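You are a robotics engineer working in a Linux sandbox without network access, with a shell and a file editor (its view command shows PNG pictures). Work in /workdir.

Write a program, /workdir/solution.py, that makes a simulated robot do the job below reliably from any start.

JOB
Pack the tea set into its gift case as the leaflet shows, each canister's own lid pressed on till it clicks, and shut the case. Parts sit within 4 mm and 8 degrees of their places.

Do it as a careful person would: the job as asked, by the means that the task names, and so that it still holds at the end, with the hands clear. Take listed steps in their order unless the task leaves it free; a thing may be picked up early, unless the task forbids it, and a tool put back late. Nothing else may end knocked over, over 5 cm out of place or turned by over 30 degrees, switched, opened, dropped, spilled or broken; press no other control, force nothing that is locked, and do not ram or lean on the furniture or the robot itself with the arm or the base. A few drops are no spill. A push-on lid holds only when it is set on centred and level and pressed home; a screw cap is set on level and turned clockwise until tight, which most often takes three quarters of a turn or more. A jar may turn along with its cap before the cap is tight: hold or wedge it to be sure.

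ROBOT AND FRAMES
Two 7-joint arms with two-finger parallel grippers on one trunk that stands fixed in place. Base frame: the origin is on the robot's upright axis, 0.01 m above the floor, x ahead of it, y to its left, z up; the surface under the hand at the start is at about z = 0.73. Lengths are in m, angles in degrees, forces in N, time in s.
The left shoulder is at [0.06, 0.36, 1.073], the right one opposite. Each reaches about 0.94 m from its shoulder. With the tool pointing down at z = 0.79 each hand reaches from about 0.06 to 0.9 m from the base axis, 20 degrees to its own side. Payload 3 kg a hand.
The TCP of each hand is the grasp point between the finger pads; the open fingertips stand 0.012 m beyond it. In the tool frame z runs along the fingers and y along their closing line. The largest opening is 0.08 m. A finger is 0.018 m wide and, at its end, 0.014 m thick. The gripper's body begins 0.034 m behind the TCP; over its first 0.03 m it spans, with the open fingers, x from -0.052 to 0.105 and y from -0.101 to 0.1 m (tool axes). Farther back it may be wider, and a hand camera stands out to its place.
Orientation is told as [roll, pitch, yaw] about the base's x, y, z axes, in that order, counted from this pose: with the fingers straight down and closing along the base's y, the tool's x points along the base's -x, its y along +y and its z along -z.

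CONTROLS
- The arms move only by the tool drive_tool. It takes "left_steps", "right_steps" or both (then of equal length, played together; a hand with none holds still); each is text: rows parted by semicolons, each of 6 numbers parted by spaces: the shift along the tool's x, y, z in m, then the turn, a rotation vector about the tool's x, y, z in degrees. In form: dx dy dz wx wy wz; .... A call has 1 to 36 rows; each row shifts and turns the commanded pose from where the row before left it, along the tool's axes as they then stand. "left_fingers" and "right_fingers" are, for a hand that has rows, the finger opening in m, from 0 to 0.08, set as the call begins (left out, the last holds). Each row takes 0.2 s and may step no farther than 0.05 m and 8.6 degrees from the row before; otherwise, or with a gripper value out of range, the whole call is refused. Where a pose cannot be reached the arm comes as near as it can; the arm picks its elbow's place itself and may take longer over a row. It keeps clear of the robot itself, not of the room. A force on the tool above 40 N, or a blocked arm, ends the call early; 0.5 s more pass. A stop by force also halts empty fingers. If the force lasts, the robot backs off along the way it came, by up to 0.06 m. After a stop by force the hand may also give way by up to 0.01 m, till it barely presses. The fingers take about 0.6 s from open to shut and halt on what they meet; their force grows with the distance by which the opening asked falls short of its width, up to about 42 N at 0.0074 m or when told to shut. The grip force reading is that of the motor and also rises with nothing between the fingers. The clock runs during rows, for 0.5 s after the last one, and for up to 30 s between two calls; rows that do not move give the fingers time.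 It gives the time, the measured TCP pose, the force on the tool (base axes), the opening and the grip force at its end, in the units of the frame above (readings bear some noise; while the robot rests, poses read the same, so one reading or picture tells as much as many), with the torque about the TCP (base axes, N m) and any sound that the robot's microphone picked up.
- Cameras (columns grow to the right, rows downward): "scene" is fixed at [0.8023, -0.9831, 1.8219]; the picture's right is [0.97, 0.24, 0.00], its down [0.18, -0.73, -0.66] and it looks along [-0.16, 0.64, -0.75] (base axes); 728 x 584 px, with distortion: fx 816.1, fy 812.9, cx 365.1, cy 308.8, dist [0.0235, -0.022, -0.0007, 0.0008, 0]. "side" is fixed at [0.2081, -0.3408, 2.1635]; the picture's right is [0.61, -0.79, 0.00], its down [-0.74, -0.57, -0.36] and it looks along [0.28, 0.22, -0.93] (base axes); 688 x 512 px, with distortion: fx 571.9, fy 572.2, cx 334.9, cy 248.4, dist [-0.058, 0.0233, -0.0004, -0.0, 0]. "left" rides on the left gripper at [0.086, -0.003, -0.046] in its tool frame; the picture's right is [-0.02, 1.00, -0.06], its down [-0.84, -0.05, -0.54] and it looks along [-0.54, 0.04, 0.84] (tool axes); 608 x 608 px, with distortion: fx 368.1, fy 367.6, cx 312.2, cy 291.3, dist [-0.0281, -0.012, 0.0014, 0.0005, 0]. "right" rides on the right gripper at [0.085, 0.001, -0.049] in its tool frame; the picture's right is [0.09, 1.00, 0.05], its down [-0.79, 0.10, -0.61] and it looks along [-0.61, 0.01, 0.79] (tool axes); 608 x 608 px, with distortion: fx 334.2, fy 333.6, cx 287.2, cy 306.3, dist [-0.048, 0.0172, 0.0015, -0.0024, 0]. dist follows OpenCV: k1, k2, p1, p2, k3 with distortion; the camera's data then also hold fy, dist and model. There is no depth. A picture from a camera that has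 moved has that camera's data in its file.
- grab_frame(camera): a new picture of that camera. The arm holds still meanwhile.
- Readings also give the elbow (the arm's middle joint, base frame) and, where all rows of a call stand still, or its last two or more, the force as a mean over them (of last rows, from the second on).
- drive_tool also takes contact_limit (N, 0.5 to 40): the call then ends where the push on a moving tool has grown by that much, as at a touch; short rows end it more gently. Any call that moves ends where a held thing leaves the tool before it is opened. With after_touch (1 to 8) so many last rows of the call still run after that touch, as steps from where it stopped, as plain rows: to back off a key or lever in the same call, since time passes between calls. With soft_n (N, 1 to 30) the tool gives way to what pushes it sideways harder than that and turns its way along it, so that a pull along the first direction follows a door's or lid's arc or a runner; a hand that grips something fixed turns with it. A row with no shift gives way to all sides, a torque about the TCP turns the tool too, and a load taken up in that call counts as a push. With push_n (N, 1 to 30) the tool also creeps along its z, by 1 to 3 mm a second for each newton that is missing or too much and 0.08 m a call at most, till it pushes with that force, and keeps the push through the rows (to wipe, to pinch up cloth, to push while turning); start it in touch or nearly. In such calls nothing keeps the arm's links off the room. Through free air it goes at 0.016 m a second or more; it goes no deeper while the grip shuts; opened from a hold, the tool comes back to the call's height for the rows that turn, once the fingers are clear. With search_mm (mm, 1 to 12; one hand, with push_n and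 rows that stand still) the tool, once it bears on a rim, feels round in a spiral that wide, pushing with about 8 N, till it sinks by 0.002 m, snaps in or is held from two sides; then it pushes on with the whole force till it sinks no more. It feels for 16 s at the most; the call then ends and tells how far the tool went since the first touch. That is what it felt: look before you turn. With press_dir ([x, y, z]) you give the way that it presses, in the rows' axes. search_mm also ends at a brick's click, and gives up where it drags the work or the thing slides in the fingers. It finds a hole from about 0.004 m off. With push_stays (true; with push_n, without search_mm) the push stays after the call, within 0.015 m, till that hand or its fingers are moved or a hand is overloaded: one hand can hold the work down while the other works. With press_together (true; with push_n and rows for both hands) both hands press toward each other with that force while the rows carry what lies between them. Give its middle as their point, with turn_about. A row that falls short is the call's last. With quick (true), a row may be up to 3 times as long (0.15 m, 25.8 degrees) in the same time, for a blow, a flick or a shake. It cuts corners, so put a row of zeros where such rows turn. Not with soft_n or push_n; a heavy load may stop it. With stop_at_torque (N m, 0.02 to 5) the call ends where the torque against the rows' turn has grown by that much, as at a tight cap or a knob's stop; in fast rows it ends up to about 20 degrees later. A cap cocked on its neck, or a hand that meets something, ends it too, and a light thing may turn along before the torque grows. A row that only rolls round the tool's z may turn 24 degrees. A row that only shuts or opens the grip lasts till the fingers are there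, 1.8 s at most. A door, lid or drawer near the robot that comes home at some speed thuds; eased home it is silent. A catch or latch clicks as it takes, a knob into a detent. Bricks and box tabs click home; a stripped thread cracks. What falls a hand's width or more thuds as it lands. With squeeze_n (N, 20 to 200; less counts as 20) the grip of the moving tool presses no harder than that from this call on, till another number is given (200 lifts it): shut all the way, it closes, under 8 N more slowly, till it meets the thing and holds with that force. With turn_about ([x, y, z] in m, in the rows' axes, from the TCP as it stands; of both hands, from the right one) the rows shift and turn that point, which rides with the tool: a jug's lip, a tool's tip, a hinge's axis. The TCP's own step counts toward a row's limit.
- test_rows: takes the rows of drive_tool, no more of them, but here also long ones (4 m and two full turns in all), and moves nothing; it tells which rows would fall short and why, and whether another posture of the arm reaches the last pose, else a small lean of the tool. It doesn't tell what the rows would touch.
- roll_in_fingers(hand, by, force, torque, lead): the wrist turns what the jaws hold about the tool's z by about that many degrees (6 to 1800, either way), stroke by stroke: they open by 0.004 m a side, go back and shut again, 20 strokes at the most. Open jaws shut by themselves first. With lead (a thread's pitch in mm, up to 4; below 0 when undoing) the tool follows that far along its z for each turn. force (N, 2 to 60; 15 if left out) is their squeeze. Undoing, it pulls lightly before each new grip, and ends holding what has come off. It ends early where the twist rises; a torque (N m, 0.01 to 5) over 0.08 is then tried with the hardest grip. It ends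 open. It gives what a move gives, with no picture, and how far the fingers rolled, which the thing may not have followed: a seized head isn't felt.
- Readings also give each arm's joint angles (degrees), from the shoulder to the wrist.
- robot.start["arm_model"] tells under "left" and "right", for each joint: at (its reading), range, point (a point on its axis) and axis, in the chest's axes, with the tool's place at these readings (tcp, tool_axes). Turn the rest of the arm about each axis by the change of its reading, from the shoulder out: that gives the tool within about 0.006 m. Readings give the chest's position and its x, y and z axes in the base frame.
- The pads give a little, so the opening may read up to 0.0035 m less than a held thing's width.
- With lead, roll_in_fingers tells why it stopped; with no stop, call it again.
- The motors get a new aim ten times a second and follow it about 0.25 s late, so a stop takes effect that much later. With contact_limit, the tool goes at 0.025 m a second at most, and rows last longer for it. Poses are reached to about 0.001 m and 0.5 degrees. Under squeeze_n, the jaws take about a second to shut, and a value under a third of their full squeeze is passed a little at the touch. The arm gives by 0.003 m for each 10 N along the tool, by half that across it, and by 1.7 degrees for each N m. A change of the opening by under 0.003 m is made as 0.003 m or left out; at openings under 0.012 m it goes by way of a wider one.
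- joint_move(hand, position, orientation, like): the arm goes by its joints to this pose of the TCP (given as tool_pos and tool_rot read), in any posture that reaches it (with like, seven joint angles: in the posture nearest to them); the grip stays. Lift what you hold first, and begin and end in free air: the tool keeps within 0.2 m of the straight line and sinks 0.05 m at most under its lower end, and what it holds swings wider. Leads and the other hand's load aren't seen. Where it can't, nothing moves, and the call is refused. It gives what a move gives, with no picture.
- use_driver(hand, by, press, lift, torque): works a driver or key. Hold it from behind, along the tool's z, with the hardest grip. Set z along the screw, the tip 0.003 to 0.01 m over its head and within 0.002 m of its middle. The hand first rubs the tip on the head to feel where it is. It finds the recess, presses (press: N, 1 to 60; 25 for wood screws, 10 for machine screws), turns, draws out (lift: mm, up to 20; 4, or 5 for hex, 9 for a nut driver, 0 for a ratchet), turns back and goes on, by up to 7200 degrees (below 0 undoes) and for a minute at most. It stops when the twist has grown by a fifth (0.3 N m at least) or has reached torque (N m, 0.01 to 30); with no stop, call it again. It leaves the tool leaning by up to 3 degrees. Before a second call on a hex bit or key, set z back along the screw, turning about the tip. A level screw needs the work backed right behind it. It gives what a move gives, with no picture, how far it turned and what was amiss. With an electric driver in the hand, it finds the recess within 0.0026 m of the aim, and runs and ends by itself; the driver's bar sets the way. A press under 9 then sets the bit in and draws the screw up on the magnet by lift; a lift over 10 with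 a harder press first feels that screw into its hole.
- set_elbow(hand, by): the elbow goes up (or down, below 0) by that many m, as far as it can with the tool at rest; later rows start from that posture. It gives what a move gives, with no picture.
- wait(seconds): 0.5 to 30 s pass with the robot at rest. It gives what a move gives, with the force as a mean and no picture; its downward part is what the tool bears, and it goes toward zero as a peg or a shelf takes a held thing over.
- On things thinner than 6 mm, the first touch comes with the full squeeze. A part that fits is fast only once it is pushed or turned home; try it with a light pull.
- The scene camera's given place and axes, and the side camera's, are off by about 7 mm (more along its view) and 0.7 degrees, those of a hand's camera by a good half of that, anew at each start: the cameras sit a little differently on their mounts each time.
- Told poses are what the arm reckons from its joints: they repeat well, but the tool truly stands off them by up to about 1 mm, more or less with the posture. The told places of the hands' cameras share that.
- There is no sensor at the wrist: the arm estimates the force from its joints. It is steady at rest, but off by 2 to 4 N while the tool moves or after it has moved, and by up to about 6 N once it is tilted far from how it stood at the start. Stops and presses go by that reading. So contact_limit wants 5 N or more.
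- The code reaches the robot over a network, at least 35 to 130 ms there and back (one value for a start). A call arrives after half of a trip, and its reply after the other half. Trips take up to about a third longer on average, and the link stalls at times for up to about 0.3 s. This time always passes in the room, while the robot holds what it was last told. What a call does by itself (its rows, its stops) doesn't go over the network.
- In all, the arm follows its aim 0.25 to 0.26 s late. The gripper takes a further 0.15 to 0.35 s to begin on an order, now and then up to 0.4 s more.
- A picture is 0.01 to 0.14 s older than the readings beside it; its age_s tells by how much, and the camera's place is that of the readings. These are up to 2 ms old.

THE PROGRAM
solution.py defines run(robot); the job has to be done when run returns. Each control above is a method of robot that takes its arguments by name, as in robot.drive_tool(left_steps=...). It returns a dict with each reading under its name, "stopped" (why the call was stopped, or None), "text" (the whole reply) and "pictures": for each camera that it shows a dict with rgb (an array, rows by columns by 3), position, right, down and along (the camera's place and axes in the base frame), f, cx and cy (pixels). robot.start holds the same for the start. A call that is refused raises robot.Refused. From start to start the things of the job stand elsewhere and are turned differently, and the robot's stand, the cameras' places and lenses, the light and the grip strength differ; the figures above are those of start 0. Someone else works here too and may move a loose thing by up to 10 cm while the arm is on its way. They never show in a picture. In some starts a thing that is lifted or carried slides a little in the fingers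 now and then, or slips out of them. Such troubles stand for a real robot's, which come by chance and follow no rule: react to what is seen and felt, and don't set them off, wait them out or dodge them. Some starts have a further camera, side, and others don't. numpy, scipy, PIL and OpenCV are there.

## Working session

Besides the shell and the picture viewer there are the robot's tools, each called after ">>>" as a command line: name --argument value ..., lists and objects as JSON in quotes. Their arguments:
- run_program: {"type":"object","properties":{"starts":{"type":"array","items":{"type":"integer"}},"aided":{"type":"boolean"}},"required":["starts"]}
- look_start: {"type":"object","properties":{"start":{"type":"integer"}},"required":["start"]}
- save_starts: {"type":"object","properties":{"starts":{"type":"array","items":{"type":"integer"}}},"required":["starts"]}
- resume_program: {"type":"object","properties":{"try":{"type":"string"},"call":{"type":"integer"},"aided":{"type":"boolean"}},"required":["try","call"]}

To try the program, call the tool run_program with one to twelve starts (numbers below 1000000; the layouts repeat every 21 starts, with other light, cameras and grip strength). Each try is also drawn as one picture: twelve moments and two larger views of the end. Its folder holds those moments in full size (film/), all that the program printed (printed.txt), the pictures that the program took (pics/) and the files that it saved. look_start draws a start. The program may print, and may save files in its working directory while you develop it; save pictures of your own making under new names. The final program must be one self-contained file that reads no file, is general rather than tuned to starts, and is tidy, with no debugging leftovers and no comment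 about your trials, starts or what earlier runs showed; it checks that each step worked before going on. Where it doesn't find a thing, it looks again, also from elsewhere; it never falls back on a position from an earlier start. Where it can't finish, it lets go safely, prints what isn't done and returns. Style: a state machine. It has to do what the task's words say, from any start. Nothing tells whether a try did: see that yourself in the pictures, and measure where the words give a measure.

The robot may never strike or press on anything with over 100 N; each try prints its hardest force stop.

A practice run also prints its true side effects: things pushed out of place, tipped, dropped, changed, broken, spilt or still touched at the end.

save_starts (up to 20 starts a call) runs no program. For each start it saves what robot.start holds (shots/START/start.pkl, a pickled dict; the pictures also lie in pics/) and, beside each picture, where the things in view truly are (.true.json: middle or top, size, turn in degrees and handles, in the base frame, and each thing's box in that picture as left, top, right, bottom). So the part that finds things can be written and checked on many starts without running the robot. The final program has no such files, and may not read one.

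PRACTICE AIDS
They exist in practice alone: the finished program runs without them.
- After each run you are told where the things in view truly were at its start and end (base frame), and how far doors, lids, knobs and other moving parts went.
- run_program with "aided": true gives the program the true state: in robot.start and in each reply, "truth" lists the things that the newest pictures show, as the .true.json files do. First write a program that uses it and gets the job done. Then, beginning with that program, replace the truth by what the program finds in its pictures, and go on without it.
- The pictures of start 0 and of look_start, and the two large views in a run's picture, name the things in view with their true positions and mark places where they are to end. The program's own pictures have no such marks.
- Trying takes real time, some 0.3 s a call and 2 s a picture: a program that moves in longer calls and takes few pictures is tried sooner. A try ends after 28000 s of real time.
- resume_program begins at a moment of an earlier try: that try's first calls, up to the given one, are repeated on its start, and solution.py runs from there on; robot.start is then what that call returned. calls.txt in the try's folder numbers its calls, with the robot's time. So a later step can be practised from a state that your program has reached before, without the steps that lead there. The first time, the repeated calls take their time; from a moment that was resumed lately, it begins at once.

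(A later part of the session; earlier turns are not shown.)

```bash
cd /workdir && ls && wc -l src/*
```

```text
ba0.pkl
ba0.py
bak
base.py
block.py
build.py
calls.py
core.py
dev
ed.py
f1.txt
f2.txt
feas.py
geo0.py
ld.py
mont.py
pic.py
pics
prof.py
prof2.py
prof3.py
rep.py
runs
sc.py
shots
snap.py
solution.py
src
start0
t1.py
t2.py
tr.py
view
   123 src/00_head.py
   154 src/10_view.py
   222 src/20_case.py
   264 src/30_parts.py
   287 src/40_search.py
    99 src/50_arm.py
   111 src/60_hand.py
   143 src/65_scene.py
   399 src/70_plan.py
   189 src/80_worker.py
   214 src/85_handler.py
   268 src/90_packer.py
  2473 total
```

```bash
cd /workdir && python3 rep.py 018 2>&1 | cut -c1-220 | head -150
```

```text
--- 018_start13 snaps 0 814 == finish t=1514 cpu=314
51 STOCK 16 views 20 []
51 MOVE [ -40. -120.] 90.0 3
348 sits [ 1. 1.7 -0.5] white cup 4 0.85 yaw 0.0 3.88 <green cup right lean 12 cost 2.4>
348 sits [-1.5 0.5 -1.4] white cup 4 0.83 yaw 0.11 5.98 <green cup right lean 12 cost 2.4>
348 sits [-2.1 0.7 -1.7] white cup 4 0.82 yaw 0.23 7.88 <green cup right lean 12 cost 2.4>
348 sits [-0.3 -0.3 0.5] green cup 4 0.85 yaw -0.05 3.89 <green cup right lean 12 cost 2.4>
348 TROUBLE a cup does not sit right <green cup right lean 12 cost 2.4>
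384 FALLEN cup 4 1 [1010. -206. 754.8] None
395 FALLEN cup 4 1 [ 902. -210. 754.8] None
404 FALLEN cup 4 70 [649.7 35.9 776.9] [603.8 -85.3 777.4] tilt 170.68 score 0.58 34.61 white tasting cup [ 0.2 0.3 -11.4] 0
409 TROUBLE the white cup has moved <white cup right lean -27 cost 11.1>
452 FALLEN cup 4 1 [ 918. -210. 755.2] None
461 FALLEN cup 4 70 [649.9 35.9 777.2] [603.7 -84.8 777.4] tilt 168.7 score 0.57 34.29 white tasting cup [ 0.3 -0.2 -11.4] 0
471 ~SLID drive_tool white cup [-1.8 -0.6 13.7] tilt 0 vs 168.7
488 FALLEN cup 4 1 [510. 150. 755.2] [499.1 152.4 756.1] tilt 80.93 score 0.69 131.49 white tasting cup [-0.1 0.6 -0.1] 81
519 depth [ 0. 0. 23.3] [ 1.4 0.2 -2.1] <white cup right lean 0 cost 1.8>
520 ~SLID drive_tool white cup [ 1.2 -0. -3.9] tilt 1 vs 0.41
520 searched 
520 TROUBLE the white cup did not go into its seat <white cup right lean 0 cost 1.8>
564 FALLEN cup 4 1 [433.2 103.7 755. ] [434.3 103.6 767.6] tilt 162.69 score 0.46 46.61 white tasting cup [ -1.3 0.4 -11.6] 0
566 TROUBLE the white cup is not where it was <white cup left lean -27 cost 9.1>
604 FALLEN cup 4 1 [433.4 103.8 755.2] [433.4 103.6 767.1] tilt 165.31 score 0.49 52.28 white tasting cup [ -0.4 0.4 -11.1] 0
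611 TROUBLE the white cup is not where it was <white cup right lean -27 cost 9.8>
650 FALLEN cup 4 1 [433.4 103.6 754.9] [433.2 103.5 768.1] tilt 163.98 score 0.47 49.67 white tasting cup [ -0.2 0.5 -12.1] 0
658 ~SLID drive_tool white cup [-9.4 0.8 8.4] tilt 0 vs 163.98
672 FALLEN cup 4 1 [375. 90. 754.9] [366.3 80.9 755.8] tilt 80.71 score 0.68 133.81 white tasting cup [-0.3 0.1 0.2] 81
677 TROUBLE the white cup has moved <white cup left lean -23 cost 1.6>
716 FALLEN cup 4 1 [366. 86. 754.8] [366.1 80.6 755.6] tilt 82.94 score 0.59 102.47 white tasting cup [-0.1 0.4 0.4] 81
746 depth [ 0. 0. 23.2] [ 0.9 -0.6 0.4] <white cup right lean 0 cost 1.9>
747 searched 
747 TROUBLE the white cup did not go into its seat <white cup right lean 0 cost 1.9>
748 ~SLID drive_tool white cup [ 1.6 -0.8 -3. ] tilt 3 vs 0.67
791 FALLEN cup 4 1 [434.5 103.1 755. ] [434.9 103. 754.3] tilt 1.07 score 0.55 68.63 white tasting cup [0.1 1. 1.7] 0
806 depth [ 0. 0. 23.3] [ 0.2 -0.2 0.2] <white cup right lean 0 cost 2.2>
807 searched 
807 TROUBLE the white cup did not go into its seat <white cup right lean 0 cost 2.2>
--- 018_start14 snaps 3 699 == finish t=1188 cpu=89
51 STOCK 16 views 20 []
51 MOVE [ 40. -40.] 60.0 0
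262 TROUBLE the green cup has moved <green cup left lean 34 cost 3.6>
303 FALLEN cup 4 1 [751.7 313. 760.2] [751.6 313. 760.3] tilt 0.18 score 0.65 97.34 green tasting cup [-0.6 -0. 0.7] 0
307 TROUBLE the green cup has moved <green cup left lean 34 cost 6.7>
348 FALLEN cup 4 1 [751.9 312.7 760.1] [750.8 313.6 761.4] tilt 2.84 score 0.6 88.26 green tasting cup [ 0.2 -0.6 -0.4] 0
352 TROUBLE the green cup has moved <green cup left lean 34 cost 9.5>
393 FALLEN cup 4 1 [751.6 313. 760. ] [751.6 313.1 760.4] tilt 0.01 score 0.66 100.55 green tasting cup [-0.6 -0.1 0.6] 0
397 TROUBLE the green cup has moved <green cup left lean 34 cost 12.7>
438 FALLEN cup 4 1 [751.9 312.5 760.1] [751.4 313.3 760.6] tilt 1.03 score 0.62 89.8 green tasting cup [-0.4 -0.3 0.4] 0
533 sits [-0.1 -1.4 -0.5] white cup 4 0.79 yaw 0.12 4.66 <green cup right lean 0 cost 2.0>
533 sits [-1.2 0.1 -0.2] white cup 4 0.79 yaw -0.0 4.59 <green cup right lean 0 cost 2.0>
533 sits [-1.1 0.4 -0.1] green cup 4 0.77 yaw 0.03 3.95 <green cup right lean 0 cost 2.0>
589 sits [-0. -1.3 -0.8] white cup 4 0.79 yaw 0.11 4.1 <blue canister right lean 0 cost 2.1>
589 sits [-1.3 0.6 -1. ] white cup 4 0.81 yaw 0.01 5.38 <blue canister right lean 0 cost 2.1>
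589 sits [-0.9 0.5 -0.5] green cup 4 0.83 yaw 0.02 3.71 <blue canister right lean 0 cost 2.1>
685 sits [-0. -1.4 -1. ] white cup 4 0.8 yaw 0.14 4.27 <blue lid right lean 0 cost 2.5>
685 sits [-0.8 0.3 -0.9] white cup 4 0.78 yaw 0.03 3.79 <blue lid right lean 0 cost 2.5>
685 sits [-1.2 0.2 -0.5] green cup 4 0.82 yaw 0.03 3.77 <blue lid right lean 0 cost 2.5>
695 ! drive_tool stopped: None heard: thud
698 LID 0.4
699 LID 0.8
--- 018_start15 snaps 3 912 == finish t=1656 cpu=279
53 STOCK 16 views 20 []
53 MOVE [-160. 80.] 0.0 4
107 TROUBLE the green cup is not where it was <green cup left lean 0 cost 2.2>
147 FALLEN cup 4 1 [892.2 119. 764.9] [892.3 118.8 765.6] tilt 0.58 score 0.52 71.17 green tasting cup [0.7 0.2 0.4] 0
147 MOVE [-200. 80.] 60.0 0
402 ! drive_tool stopped: stopped in row 6 (right hand): the held thing left the tool
402 ~SLID drive_tool green cup [-36.1 -51.1 77.4] tilt 81 vs 0.0
402 TROUBLE the green cup is not in the fingers <green cup right lean 0 cost 2.0>
442 FALLEN cup 4 1 [ 686. -422. 764.2] None
453 FALLEN cup 4 70 [541.6 210.9 786.4] [447.1 172.2 786.9] tilt 162.58 score 0.48 25.85 green tasting cup [ -0.1 0.8 -10.9] 0
461 ~SLID drive_tool green cup [-2. 1. 13.] tilt 0 vs 162.56
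476 FALLEN cup 4 1 [450. 360. 764.2] None
476 TROUBLE the green cup has rolled away <green cup left lean -27 cost 9.7>
513 FALLEN cup 4 1 [ 686. -422. 764.4] None
524 FALLEN cup 4 70 [541.6 210.8 786.6] [392.1 92.7 786.4] tilt 167.23 score 0.51 27.31 white tasting cup [ -0.1 0.3 -10.4] 0
535 ~SLID drive_tool green cup [-159.2 -21. 94.6] tilt 0 vs 167.13
536 ~SLID joint_move green cup [-109.3 41.4 375.5] tilt 0 vs 167.23
537 ~SLID joint_move green cup [-259. -310.7 127.2] tilt 81 vs 136.29
538 ~SLID joint_move green cup [-287.6 47.1 -34.7] tilt 81 vs 104.42
539 ~SLID joint_move green cup [-118.2 45.8 -121.8] tilt 81 vs 104.32
540 ~SLID drive_tool green cup [-129.1 46. -180.7] tilt 81 vs 104.32
541 ~SLID drive_tool green cup [-106.2 46. -191.4] tilt 81 vs 104.32
552 FALLEN cup 4 1 [ 510. -285. 764.4] [ 513.9 -284.2 765.9] tilt 81.1 score 0.65 113.8 white tasting cup [0.1 0.2 1.1] 81
559 ~SLID drive_tool green cup [205.8 -36.7 -11.5] tilt 81 vs 81.11
560 ~SLID joint_move green cup [ 32.9 -183. -77.5] tilt 81 vs 62.64
561 ~SLID joint_move green cup [-139.2 -50.5 -127.6] tilt 81 vs 0.71
562 ~SLID joint_move green cup [-123.2 -123.3 -101.2] tilt 81 vs 0.29
563 ~SLID drive_tool green cup [-132.3 -124. -159.7] tilt 81 vs 0.29
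564 ~SLID drive_tool green cup [-110.5 -123.1 -173.1] tilt 81 vs 0.34
574 ~SLID drive_tool green cup [-178.2 -158.7 40.3] tilt 81 vs 0.0
575 ~SLID joint_move green cup [-212.8 -224.3 401.7] tilt 81 vs 0.22
576 ~SLID joint_move green cup [-181.6 150.2 233.7] tilt 0 vs 0.69
577 ~SLID joint_move green cup [ -84.3 -121.7 67.1] tilt 0 vs 0.22
579 ~SLID drive_tool green cup [ -76.3 -121.1 16.5] tilt 0 vs 0.22
581 ~SLID drive_tool green cup [ -69.3 -120.9 -15.7] tilt 0 vs 0.2
594 sits [-0.1 -0.2 -1.9] white cup 4 0.23 yaw -0.0 1.27 <green cup right lean 12 cost 2.3>
594 sits [-0. 0.6 -1. ] green cup 4 0.28 yaw -0.03 2.37 <green cup right lean 12 cost 2.3>
594 sits [ 0.8 -1.4 -0.2] green cup 4 0.82 yaw 0.09 4.33 <green cup right lean 12 cost 2.3>
594 TROUBLE a cup does not sit right <green cup right lean 12 cost 2.3>
630 FALLEN cup 4 1 [ 686. -418. 764.8] [ 686.5 -424.5 766.4] tilt 81.12 score 0.53 73.97 green tasting cup [-0.5 0.5 0.6] 81
640 FALLEN cup 4 1 [446. 354. 764.8] [440.1 358.7 766. ] tilt 82.82 score 0.45 51.58 green tasting cup [-0.1 0.3 1. ] 81
640 WRONGCOLOUR green cup white tasting cup [-1.1 0.1 1.1] 0
640 WRONGCOLOUR white cup green tasting cup [-0.5 0.5 -0.2] 81
649 ~SLID drive_tool white cup [-521.3 33.3 291.7] tilt 0 vs 81.02
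650 ~SLID joint_move white cup [-515.1 54.7 65.1] tilt 0 vs 57.75
651 ~SLID joint_move white cup [-336.2 372.5 -239.5] tilt 0 vs 0.9
652 ~SLID joint_move white cup [-251.7 392.3 -311.3] tilt 0 vs 1.07
653 ~SLID drive_tool white cup [-261.5 393.7 -368.6] tilt 0 vs 1.07
654 ~SLID drive_tool white cup [-240. 393.8 -383. ] tilt 0 vs 1.01
665 ~SLID drive_tool white cup [-169.8 573.9 69.3] tilt 0 vs 0.1
666 ~SLID joint_move white cup [-95.5 544.3 180.1] tilt 0 vs 0.0
667 ~SLID joint_move white cup [-96.1 260.6 271.7] tilt 0 vs 0.32
668 ~SLID joint_move white cup [-15. 19. 363.8] tilt 0 vs 0.1
669 ~SLID joint_move white cup [-50.1 41.7 83.9] tilt 0 vs 0.1
671 ~SLID drive_tool white cup [-49.3 41.9 31.3] tilt 0 vs 0.1
673 ~SLID drive_tool white cup [-49.6 42.1 -1. ] tilt 0 vs 0.1
688 ~SLID joint_move green cup [ 3.5 -0. -1. ] tilt 3 vs 0.38
715 sits [-1.7 0.2 -0.1] white cup 4 0.84 yaw 0.13 6.04 <green cup left lean 12 cost 2.3>
715 sits [-0.3 -0.9 0.7] green cup 4 0.83 yaw -0.02 3.88 <green cup left lean 12 cost 2.3>
715 sits [ 0.9 -1.6 -0.6] green cup 4 0.81 yaw 0.11 5.34 <green cup left lean 12 cost 2.3>
778 sits [-1.3 0.7 -0.4] white cup 4 0.84 yaw 0.16 6.11 <blue canister left lean 12 cost 2.4>
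778 sits [-0.2 -0.6 -0.3] green cup 4 0.82 yaw -0.06 3.96 <blue canister left lean 12 cost 2.4>
805 TROUBLE no free way for the left arm <black lid left lean 24 cost 3.5>
840 FALLEN lid 4 1 [ 400.9 -220.6 765.1] [ 401.5 -220.7 753.9] tilt 2.87 score 0.7 112.65 black canister lid [-0.5 -0.3 0.1] 0
840 WRONGCOLOUR green cup white tasting cup [-0.7 -0.2 0.8] 0
840 WRONGCOLOUR white cup green tasting cup [ 0.1 -0.5 0.8] 0
896 sits [-1.1 0.3 -1.1] white cup 4 0.87 yaw 0.19 5.79 <blue lid right lean 12 cost 3.2>
896 sits [-0.4 -1.1 0.5] green cup 4 0.79 yaw -0.05 3.52 <blue lid right lean 12 cost 3.2>
896 sits [ 0.7 -1.3 -0.3] green cup 4 0.83 yaw 0.05 3.72 <blue lid right lean 12 cost 3.2>
904 ! drive_tool stopped: None heard: thud
907 LID 17.6
912 LID 0.0
```

```bash
cd /workdir && cat src/85_handler.py src/90_packer.py
```

```text
# ---------------------------------------------------------------- handling

GRIP_FORCE = 30
TOUCH = 7


class Handler(Surveyor):
    """The single actions on the parts and on the case; each raises Trouble if it did not work."""

    def __init__(self, robot):
        super().__init__(robot)
        self.stance = None  # of the action under way
        self.at_work = False  # whether its hand is on the stance's way in or out

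    def begin(self, stance):
        """Bring the hand to the outer pose of the stance, in the posture that was planned."""
        self.stance, hand = stance, stance.hand
        self.travel(hand, stance.poses[-1], stance.joints)
        planned, reached = hand.arm.spheres(hand.arm.forward(np.array([stance.joints, hand.joints]))[1])[0]
        if length(planned - reached).max() > 0.03:
            raise Trouble(f"the {hand.name} arm did not take the posture that was planned")
        self.at_work = True
        return hand

    def end(self):
        self.stance, self.at_work = None, False

    def back_out(self):
        """Break off the action under way, and shun its stance from now on."""
        stance, at_work = self.stance, self.at_work
        self.end()
        if stance:
            hand = stance.hand
            hand.arm.shunned.append(stance.poses[0])
            if at_work:
                if not hand.load:
                    hand.follow([], fingers=stance.opening, rest=2)
                way = [shifted(hand.aim, UP * np.clip((stance.poses[-1] - hand.aim)[2, 3], 0, 0.02)), stance.poses[-1]]
                hand.follow(way, step=0.015)

    def approach(self, hand, poses, opening):
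        stopped = hand.follow(poses, step=0.005, fingers=opening, contact_limit=TOUCH + 2)
        if gap(hand.tool, poses[-1])[0] > 0.003:
            raise Trouble(f"the {hand.name} hand did not get to its grip: {stopped or 'out of reach'}")

    def sight(self, part, view):
        """The resting part as a close view shows it."""
        seen, hidden = part.moved(part.frame), self.scene.without(part).hides
        self.scene.settle(seen)
        slide_to_outline(seen, [view], hidden, np.eye(3), 0.006, 0.001)
        swivel = 3 * (part.kind == "teapot" or 10 < part.tilt < 170)
        if fit_outline(seen, [view], hidden, [0.002, 0.002, 0.0004, 0, 0, swivel]) < 0.33:
            raise Trouble(f"the {part} is not where it was")
        return seen

    def sight_case(self, view, held=()):
        before = self.scene.case.frame
        if not self.locate_case([view], held) or np.dot(gap(before, self.scene.case.frame), (1, 0.002)) > 0.012:
            raise Trouble("the case is not where it was")

    def sight_load(self, hand, view):
        """See how far the part has slid down in the fingers; returns it as it stands in the room."""
        part = hand.load.moved(view.tool @ hand.load.frame)
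        drops = np.arange(-2, 14)[:, None] * -MM * UP
        seen = part.moved(shifted(part.frame, drops[outline_scores(part, [view], nothing_hides, drops, 2).argmax()]))
        if fit_outline(seen, [view], nothing_hides, [0.001, 0.001, 0.002, 2, 2, 0], reaches=(6, 3, 2)) < 0.25:
            raise Trouble(f"the {part} has shifted in the fingers")
        slide = (seen.middle - part.middle)[2]
        if slide < -0.002:
            part.frame = shifted(part.frame, slide * UP)
            hand.load.frame = np.linalg.inv(view.tool) @ part.frame
        return part

    def pick(self, part, stance):
        hand, planned = self.begin(stance), part.middle
        part.frame = self.sight(part, hand.look()).frame
        poses = shifted(stance.poses, part.middle - planned)
        above = 2 * part.middle[2] - part.lowest + 0.009 - tip_height(poses[1])
        share = np.clip(above / (poses[2] - poses[1])[2, 3], 0, 1)
        self.approach(hand, [poses[2], poses[1] + share * (poses[2] - poses[1])], stance.opening)
        if length(self.sight(part, hand.look()).middle - part.middle) > 0.003:
            raise Trouble(f"the {part} has moved")
        self.approach(hand, poses[1::-1], stance.opening)
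        hand.follow([], fingers=0, rest=1, squeeze_n=GRIP_FORCE)
        self.scene.parts.remove(part)
        hand.load, hand.load_width = part.moved(np.linalg.inv(hand.tool) @ part.frame), width(part)
        hand.load.frame[1, 3] -= hand.load.middle[1]
        hand.feel_load()
        stopped = hand.follow(poses[1:], step=0.015)
        if stopped:
            raise Trouble(f"the {part} could not be lifted: {stopped}")
        self.end()

    def lower(self, hand, target, beyond):
        """Lower the load to the target, or till it touches; returns how far above the target it has stopped."""
        hand.follow([shifted(target, 0.027 * UP), shifted(target, -beyond * UP)], step=0.0025, contact_limit=TOUCH)
        return (hand.tool - target)[2, 3]

    def let_go(self, hand, stance):
        """Open the fingers and draw back; returns the part as it was left."""
        part, hand.load = hand.load.moved(hand.tool @ hand.load.frame), None
        self.scene.parts.append(part)
        hand.follow([], fingers=stance.opening, rest=2)
        hand.follow(shifted(stance.poses[1:], np.maximum((hand.aim - stance.poses[0])[:3, 3], (-1, -1, 0))), step=0.02)
        self.end()
        return part

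    def set_down(self, stance):
        """Put the load on the table; returns the part as it has come to rest."""
        hand, scene = self.begin(stance), self.scene
        planned = stance.poses[0] @ hand.load.frame
        upright = planned[2, 2] > 0.998
        hand.follow([shifted(stance.poses[0], 0.027 * UP)], step=0.015)
        self.lower(hand, stance.poses[0], 0.0015 if upright else 0)
        part = self.let_go(hand, stance)
        part.frame = planned
        if upright:
            part.frame = self.sight(part, hand.look()).frame
            return part
        views = self.look_closely(part.middle)
        scene.parts.remove(part)
        found = self.identify(views, [np.append(part.middle[:2], scene.case.table + 0.02)])
        if not found or found.kind != part.kind:
            raise Trouble(f"the {part} has rolled away")
        found.colour = part.colour
        return found

    def line_up(self, hand, seat):
        """Look at the held part and at its seat; returns the tool pose in which it is seated."""
        view = hand.look()
        part = self.sight_load(hand, view)
        if seat.below:
            below = seat.below.part
            hidden = self.scene.but(parts=[*self.scene.without(below).parts, part]).hides
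            if fit_outline(below, [view], hidden, [0.001, 0.001, 0.0003, 0, 0, 0]) < 0.25:
                seat.below.checked = False
                raise Trouble(f"the {below} is not where it was")
        else:
            self.sight_case(view, [part])
        goal = seat.ideal(self.scene.case).frame
        if part.kind != "teapot":
            goal[:3, :3] = turn("z", heading(part.frame[:, 0]))
        return goal @ np.linalg.inv(hand.load.frame)

    def insert(self, stance, seat):
        hand = self.begin(stance)
        target = self.line_up(hand, seat)
        hand.follow([shifted(target, 0.07 * UP), shifted(target, 0.032 * UP)], step=0.015)
        target = self.line_up(hand, seat)
        if self.lower(hand, target, 0.003) > 0.0055:
            hand.follow([], rest=3, push_n=10, search_mm=4, press_dir=(-UP @ hand.tool[:3, :3]).tolist())
        if (hand.tool - target)[2, 3] > 0.0065:
            raise Trouble(f"the {hand.load} did not go into its seat")
        part = self.let_go(hand, stance)
        seat.fill(part, self.scene.case, seat.ideal(self.scene.case).middle)

    def press_lid(self, stance, lid):
        """Press the lid home with the shut fingertips; returns whether it has clicked and stayed on."""
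        hand, axes = stance.hand, stance.poses[0][:3, :3]
        edge = -PAD_HALF * np.sign(axes[2, 0]) * (abs(axes[2, 0]) > 0.05)
        touching = pose(lid.at(UP * lid.shape.height) - axes @ (edge, 0, PAD_MIDDLE + PAD_HALF), axes)
        clear, above = hand.aim, shifted(touching, 0.018 * UP)
        hand.follow([shifted(touching, 0.05 * UP), above], step=0.015, fingers=0)
        for force in (26, 30):
            hand.follow([shifted(touching, -0.002 * UP)], step=0.003, contact_limit=TOUCH)
            hand.follow([], rest=force // 3, push_n=force, press_dir=(-UP @ axes).tolist())
            hand.follow([above], step=0.01)
            if self.clicked():
                break
        hand.follow([clear], fingers=stance.opening)
        return self.clicked()

    def clicked(self):
        """Whether a lid has been heard to snap on, and not to come off after that."""
        sounds = self.link.sounds
        return max(sounds.rfind("snap"), sounds.rfind("click")) > sounds.rfind("pop")

    def haul(self, stance, poses, squeeze):
        """Take hold at the second pose, lead the way to the last but one and let go; returns the motion made."""
        hand = stance.hand
        hand.follow([], fingers=stance.opening, rest=1)
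        self.approach(hand, poses[:2], stance.opening)
        hand.follow([], fingers=0, rest=1, squeeze_n=squeeze)
        if not 0.004 < stance.opening - hand.opening < 0.032:
            raise Trouble("the fingers got no hold of the case")
        self.at_work, gripped = False, hand.tool
        if not hand.follow(poses[2:-2], step=0.011):
            hand.follow(poses[-2:-1], step=0.005)
        motion = hand.tool @ np.linalg.inv(gripped)
        hand.follow([], fingers=stance.opening, rest=2)
        hand.follow([shifted(hand.aim, (poses[-1] - poses[-2])[:3, 3])], step=0.015)
        return motion

    def drag_case(self, stance, goal):
        hand, scene = self.begin(stance), self.scene
        planned = scene.case.frame
        self.sight_case(hand.look())
        poses = scene.case.frame @ np.linalg.inv(planned) @ np.array(stance.poses[::-1])
        scene.move_case(self.haul(stance, poses, 200) @ scene.case.frame)
        if gap(scene.case.frame, goal)[0] > 0.02:
            raise Trouble("the case did not slide all the way")
        self.end()

    def lower_lid(self, stance):
        hand, case = self.begin(stance), self.scene.case
        self.haul(stance, stance.poses[::-1], 20)
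        angles = np.arange(0, case.lid_angle + 3, 0.4)
        case.lid_angle = measure_lid(case, [hand.look()], angles)
        views = [view for aside in (-50, 50)
                 for view in self.look_at(hand, case.at((0, -110, 30)), (0.25, 0.32, 0.4), case.yaw + 90 + aside)]
        case.lid_angle = measure_lid(case, views or [hand.look()], angles)
        if case.lid_angle > 1.5:
            raise Trouble("the lid of the case is still open")
        self.end()
# ---------------------------------------------------------------- the job

PATIENCE = 30


class Packer(Handler):
    """The state machine: each state does one step and returns the next state."""

    def __init__(self, robot):
        super().__init__(robot)
        self.seats = leaflet_seats()
        self.track = ()  # frames through which the case is to be drawn
        self.in_the_way = []  # parts to be set aside first
        self.wanted = []  # parts for which room is being made
        self.handled = None  # the part on the table that was last gone for or set down
        self.surveyed = self.case_known = self.in_doubt = self.is_shut = False
        self.setbacks, self.most_packed, self.last_trouble = 0, 0, "there is no way to get on"

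    def run(self):
        state = self.survey
        while state:
            try:
                state = state()
            except (Trouble, ValueError, self.link.robot.Refused) as trouble:
                self.setbacks, self.last_trouble = self.setbacks + 3, trouble
                state = None if state == self.finish else self.recover
            if state and self.setbacks > PATIENCE:
                state = self.finish
        if not self.is_shut:
            left = [" ".join(filter(None, (seat.colour, seat.kind))) for seat in self.seats if not seat.part]
            print(f"Not done: {self.last_trouble}. Not packed: {', '.join(left) or 'nothing'}. The case is not shut.")

    def loaded_hand(self):
        return next((hand for hand in self.hands if hand.load), None)

    def seat_for(self, part):
        """The first empty seat for a part of this kind and colour."""
        return next(seat for seat in self.seats
                    if not seat.part and (seat.kind, seat.colour) == (part.kind, part.colour))

    def unpack(self, seat):
        """Count the seat's part as loose again, to be taken out of the case."""
        seat.part.packed = False
        self.in_the_way.append(seat.part)
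        seat.part, seat.checked = None, False

    def colour_seats(self, views):
        """Read from the floors of the wells which colour goes where."""
        case = self.scene.case
        for kind, typical in FLOOR_TINTS.items():
            seats = [seat for seat in self.seats if seat.kind == kind]
            tints = [tint(lambda eye: case.at(seat.spot + 8 * circle(12)),
                          [view for view in views if unit(view.eye - case.at(seat.spot))[2] > 0.85], case.behind_lid)
                     for seat in seats]
            for seat, colour in zip(seats, name_colours(tints, list(typical) * (len(seats) // len(typical)), typical)):
                seat.colour = colour
        for seat in self.seats:
            if seat.below:
                seat.colour = seat.below.colour

    def colour_parts(self, views):
        """Share the colours that are left among the parts that have none yet."""
        for kind, typical in PART_TINTS.items():
            parts = [part for part in self.scene.parts if part.kind == kind]
            names = Counter(seat.colour for seat in self.seats if seat.kind == kind)
            names -= Counter(part.colour for part in parts)
            parts = [part for part in parts if not part.colour]
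            tints = [tint(part.colour_spots, views, self.scene.without(part).hides) for part in parts]
            for part, colour in zip(parts, name_colours(tints, list(names.elements()), typical)):
                part.colour = colour

    def make_room(self, parts):
        """Note what has to be cleared away to get at one of these parts."""
        for part in parts:
            others = [other for other in blockers(self.scene, part) if other not in self.in_the_way]
            if others:
                self.in_the_way += others
                self.wanted.append(part)
                return self.choose
        raise Trouble(f"no hand can get at the {parts[0]}")

    def sits_right(self, seat, views):
        """Whether the views show the seat's part in its place; notes just where it sits."""
        case = self.scene.case
        seen = seat.ideal(case)
        if fit_freely(seen, views, self.scene.without(seat.part), (4, 2.5, 1.5)) < 0.3 or not seat.holds(seen, case):
            return False
        seat.fill(seat.part, case, seen.middle)
        return True

    # The states.

    def survey(self):
        views = self.first_look()
        self.colour_seats(views)
        self.find_parts(views)
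        self.colour_parts(views)
        self.surveyed = True
        return self.plan_room

    def plan_room(self):
        """Decide whether the case has to be moved, and what has to make way."""
        lidless = [seat.below for seat in self.seats if seat.kind == "lid" and not seat.part]
        spare = lidless[-1] if lidless and all(seat.part for seat in lidless) else None
        seats, scene = [copy.copy(seat) for seat in self.seats], self.scene
        if spare:  # a finger needs an empty well to draw the case by
            seats[self.seats.index(spare)].part, scene = None, scene.without(spare.part)
        self.track, in_the_way = lidless and plan_case_move(scene, seats) or ((), [])
        self.in_the_way, self.wanted = [part for part in scene.parts if not part.packed and (
            part in in_the_way or scene.case.under(part.middle))], []
        if spare and len(self.track):
            self.unpack(spare)
        return self.choose

    def choose(self):
        if self.in_doubt:
            return self.look_again
        if self.in_the_way:
            return self.clear_away
        if len(self.track):
            return self.move_case
        if not self.case_known:
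            return self.measure_case
        step = min((seat.step for seat in self.seats if not seat.part), default=len(LEAFLET))
        if not all(seat.checked for seat in self.seats if seat.step < step):
            return self.review
        return self.fetch if step < len(LEAFLET) else self.shut

    def clear_away(self):
        options = [(stance, part) for part in self.in_the_way for stance in [plan_pick(self.scene, part)] if stance]
        if not options:
            return self.make_room(self.in_the_way)
        stance, self.handled = min(options, key=lambda option: option[0].cost)
        self.pick(self.handled, stance)
        self.in_the_way.remove(self.handled)
        return self.set_aside

    def move_case(self):
        stance = plan_drag(self.scene, self.seats, self.track)
        if not stance:
            raise Trouble("no hand can draw the case")
        goal, self.track, self.case_known = self.track[-1], (), False
        self.drag_case(stance, goal)
        return self.choose

    def measure_case(self):
        self.study_case([], 0.2)
        self.case_known = True
        return self.choose

    def fetch(self):
        """Take a part for the next seat: with a grip that can seat it, or else to a better place."""
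        seat = next(seat for seat in self.seats if not seat.part)
        parts = [part for part in self.scene.parts if not part.packed and self.seat_for(part) is seat]
        options, self.wanted = [], []
        for part in parts:
            direct, any_way = plan_transfer(self.scene, part, seat.ideal(self.scene.case)), plan_pick(self.scene, part)
            if direct:
                options.append((direct.cost, part, direct, self.pack))
            if any_way:
                options.append((any_way.cost + 4, part, any_way, self.set_aside))
        if not options:
            return self.make_room(parts)
        _, self.handled, stance, following = min(options, key=lambda option: option[0])
        self.pick(self.handled, stance)
        return following

    def set_aside(self):
        """Put the held part down where it is out of the way and easy to take to its seat."""
        hand, options = self.loaded_hand(), []
        later = self.scene.with_case_at(self.track[-1]) if len(self.track) else self.scene
        seated = self.seat_for(hand.load).ideal(later.case)
        for spot in itertools.islice(spare_spots(self.scene, hand, self.track, self.wanted), 15):
            stance = plan_set_down(self.scene, hand, spot)
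            if stance:
                part = hand.load.moved(stance.poses[0] @ hand.load.frame)
                standing = part.moved(pose(spot, turn("z", heading(part.frame[:, 0]))))
                onward = plan_transfer(later.without(*self.in_the_way), standing, seated)
                stance.cost += 0.1 * len(options) + 0.1 * part.tilt + (onward.cost if onward else 10)
                options.append(stance)
                if cheapest(options).cost < 3.5 + 0.3 * len(options):
                    break
        if not options:
            raise Trouble(f"there is no free place for the {hand.load}")
        self.setbacks += 1
        self.handled = self.set_down(cheapest(options))
        return self.choose

    def pack(self):
        hand = self.loaded_hand()
        seat = self.seat_for(hand.load)
        stance = plan_insertion(self.scene, hand, seat.ideal(self.scene.case))
        if not stance:
            return self.set_aside
        self.link.sounds = ""
        self.insert(stance, seat)
        if seat.kind == "lid" and not self.press_lid(stance, seat.part):
            self.handled = seat.part
            self.unpack(seat)
            raise Trouble(f"the {self.handled} did not click")
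        packed = sum(seat.part is not None for seat in self.seats)
        if packed > self.most_packed:
            self.most_packed, self.setbacks = packed, 0
        return self.choose

    def review(self):
        """Look at the uppermost part in each well from several sides; what doesn't sit right counts as lost."""
        scene = self.scene
        views = self.look_closely(scene.case.at(CASE_SIGHT))
        if not self.locate_case(views):
            raise Trouble("the case is not where it was")
        filled = [seat for seat in self.seats if seat.part]
        for seat in filled:
            covered = any(other.below is seat for other in filled)
            seat.checked = covered or seat.kind == "lid" or self.sits_right(seat, views)
        amiss = [seat for seat in filled if not seat.checked]
        for seat in amiss:
            scene.parts.remove(seat.part)
            seat.part = None
        if amiss:
            raise Trouble(f"a {amiss[0].kind} does not sit right")
        return self.choose

    def shut(self):
        stance = plan_shutting(self.scene)
        if not stance:
            raise Trouble("no hand can get at the lid of the case")
        self.lower_lid(stance)
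        self.is_shut = True
        return self.finish

    def recover(self):
        """Get clear, put down what is held, and then look at everything again."""
        self.back_out()
        if not self.surveyed:
            return self.survey
        self.in_doubt = True
        return self.set_aside if self.loaded_hand() else self.choose

    def look_again(self):
        scene, views = self.scene, self.second_look()
        scene.parts = [part for part in scene.parts if part.packed or (
            part is not self.handled and still_shows(part, views, scene.without(part).hides))]
        self.search(views)
        self.colour_parts(views)
        for seat, part in itertools.product(self.seats, scene.parts):
            if not seat.part and seat.kind != "lid" and seat.holds(part, scene.case):
                seat.fill(part, scene.case, part.middle)
                seat.checked = True
        self.in_doubt = False
        return self.plan_room

    def finish(self):
        """Let go of what is held, where it touches down, and bring both hands to rest."""
        self.back_out()
        hand = self.loaded_hand()
        if hand:
            height = hand.load.moved(hand.tool @ hand.load.frame).lowest - self.scene.case.table
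            start, hand.load = hand.aim, None
            hand.follow([shifted(start, -height * UP)], step=0.005, contact_limit=TOUCH)
            hand.follow([], fingers=hand.load_width + RELEASE_PLAY, rest=2)
            hand.follow([start])
        for hand in self.hands:
            self.rest(hand)


def run(robot):
    Packer(robot).run()
```

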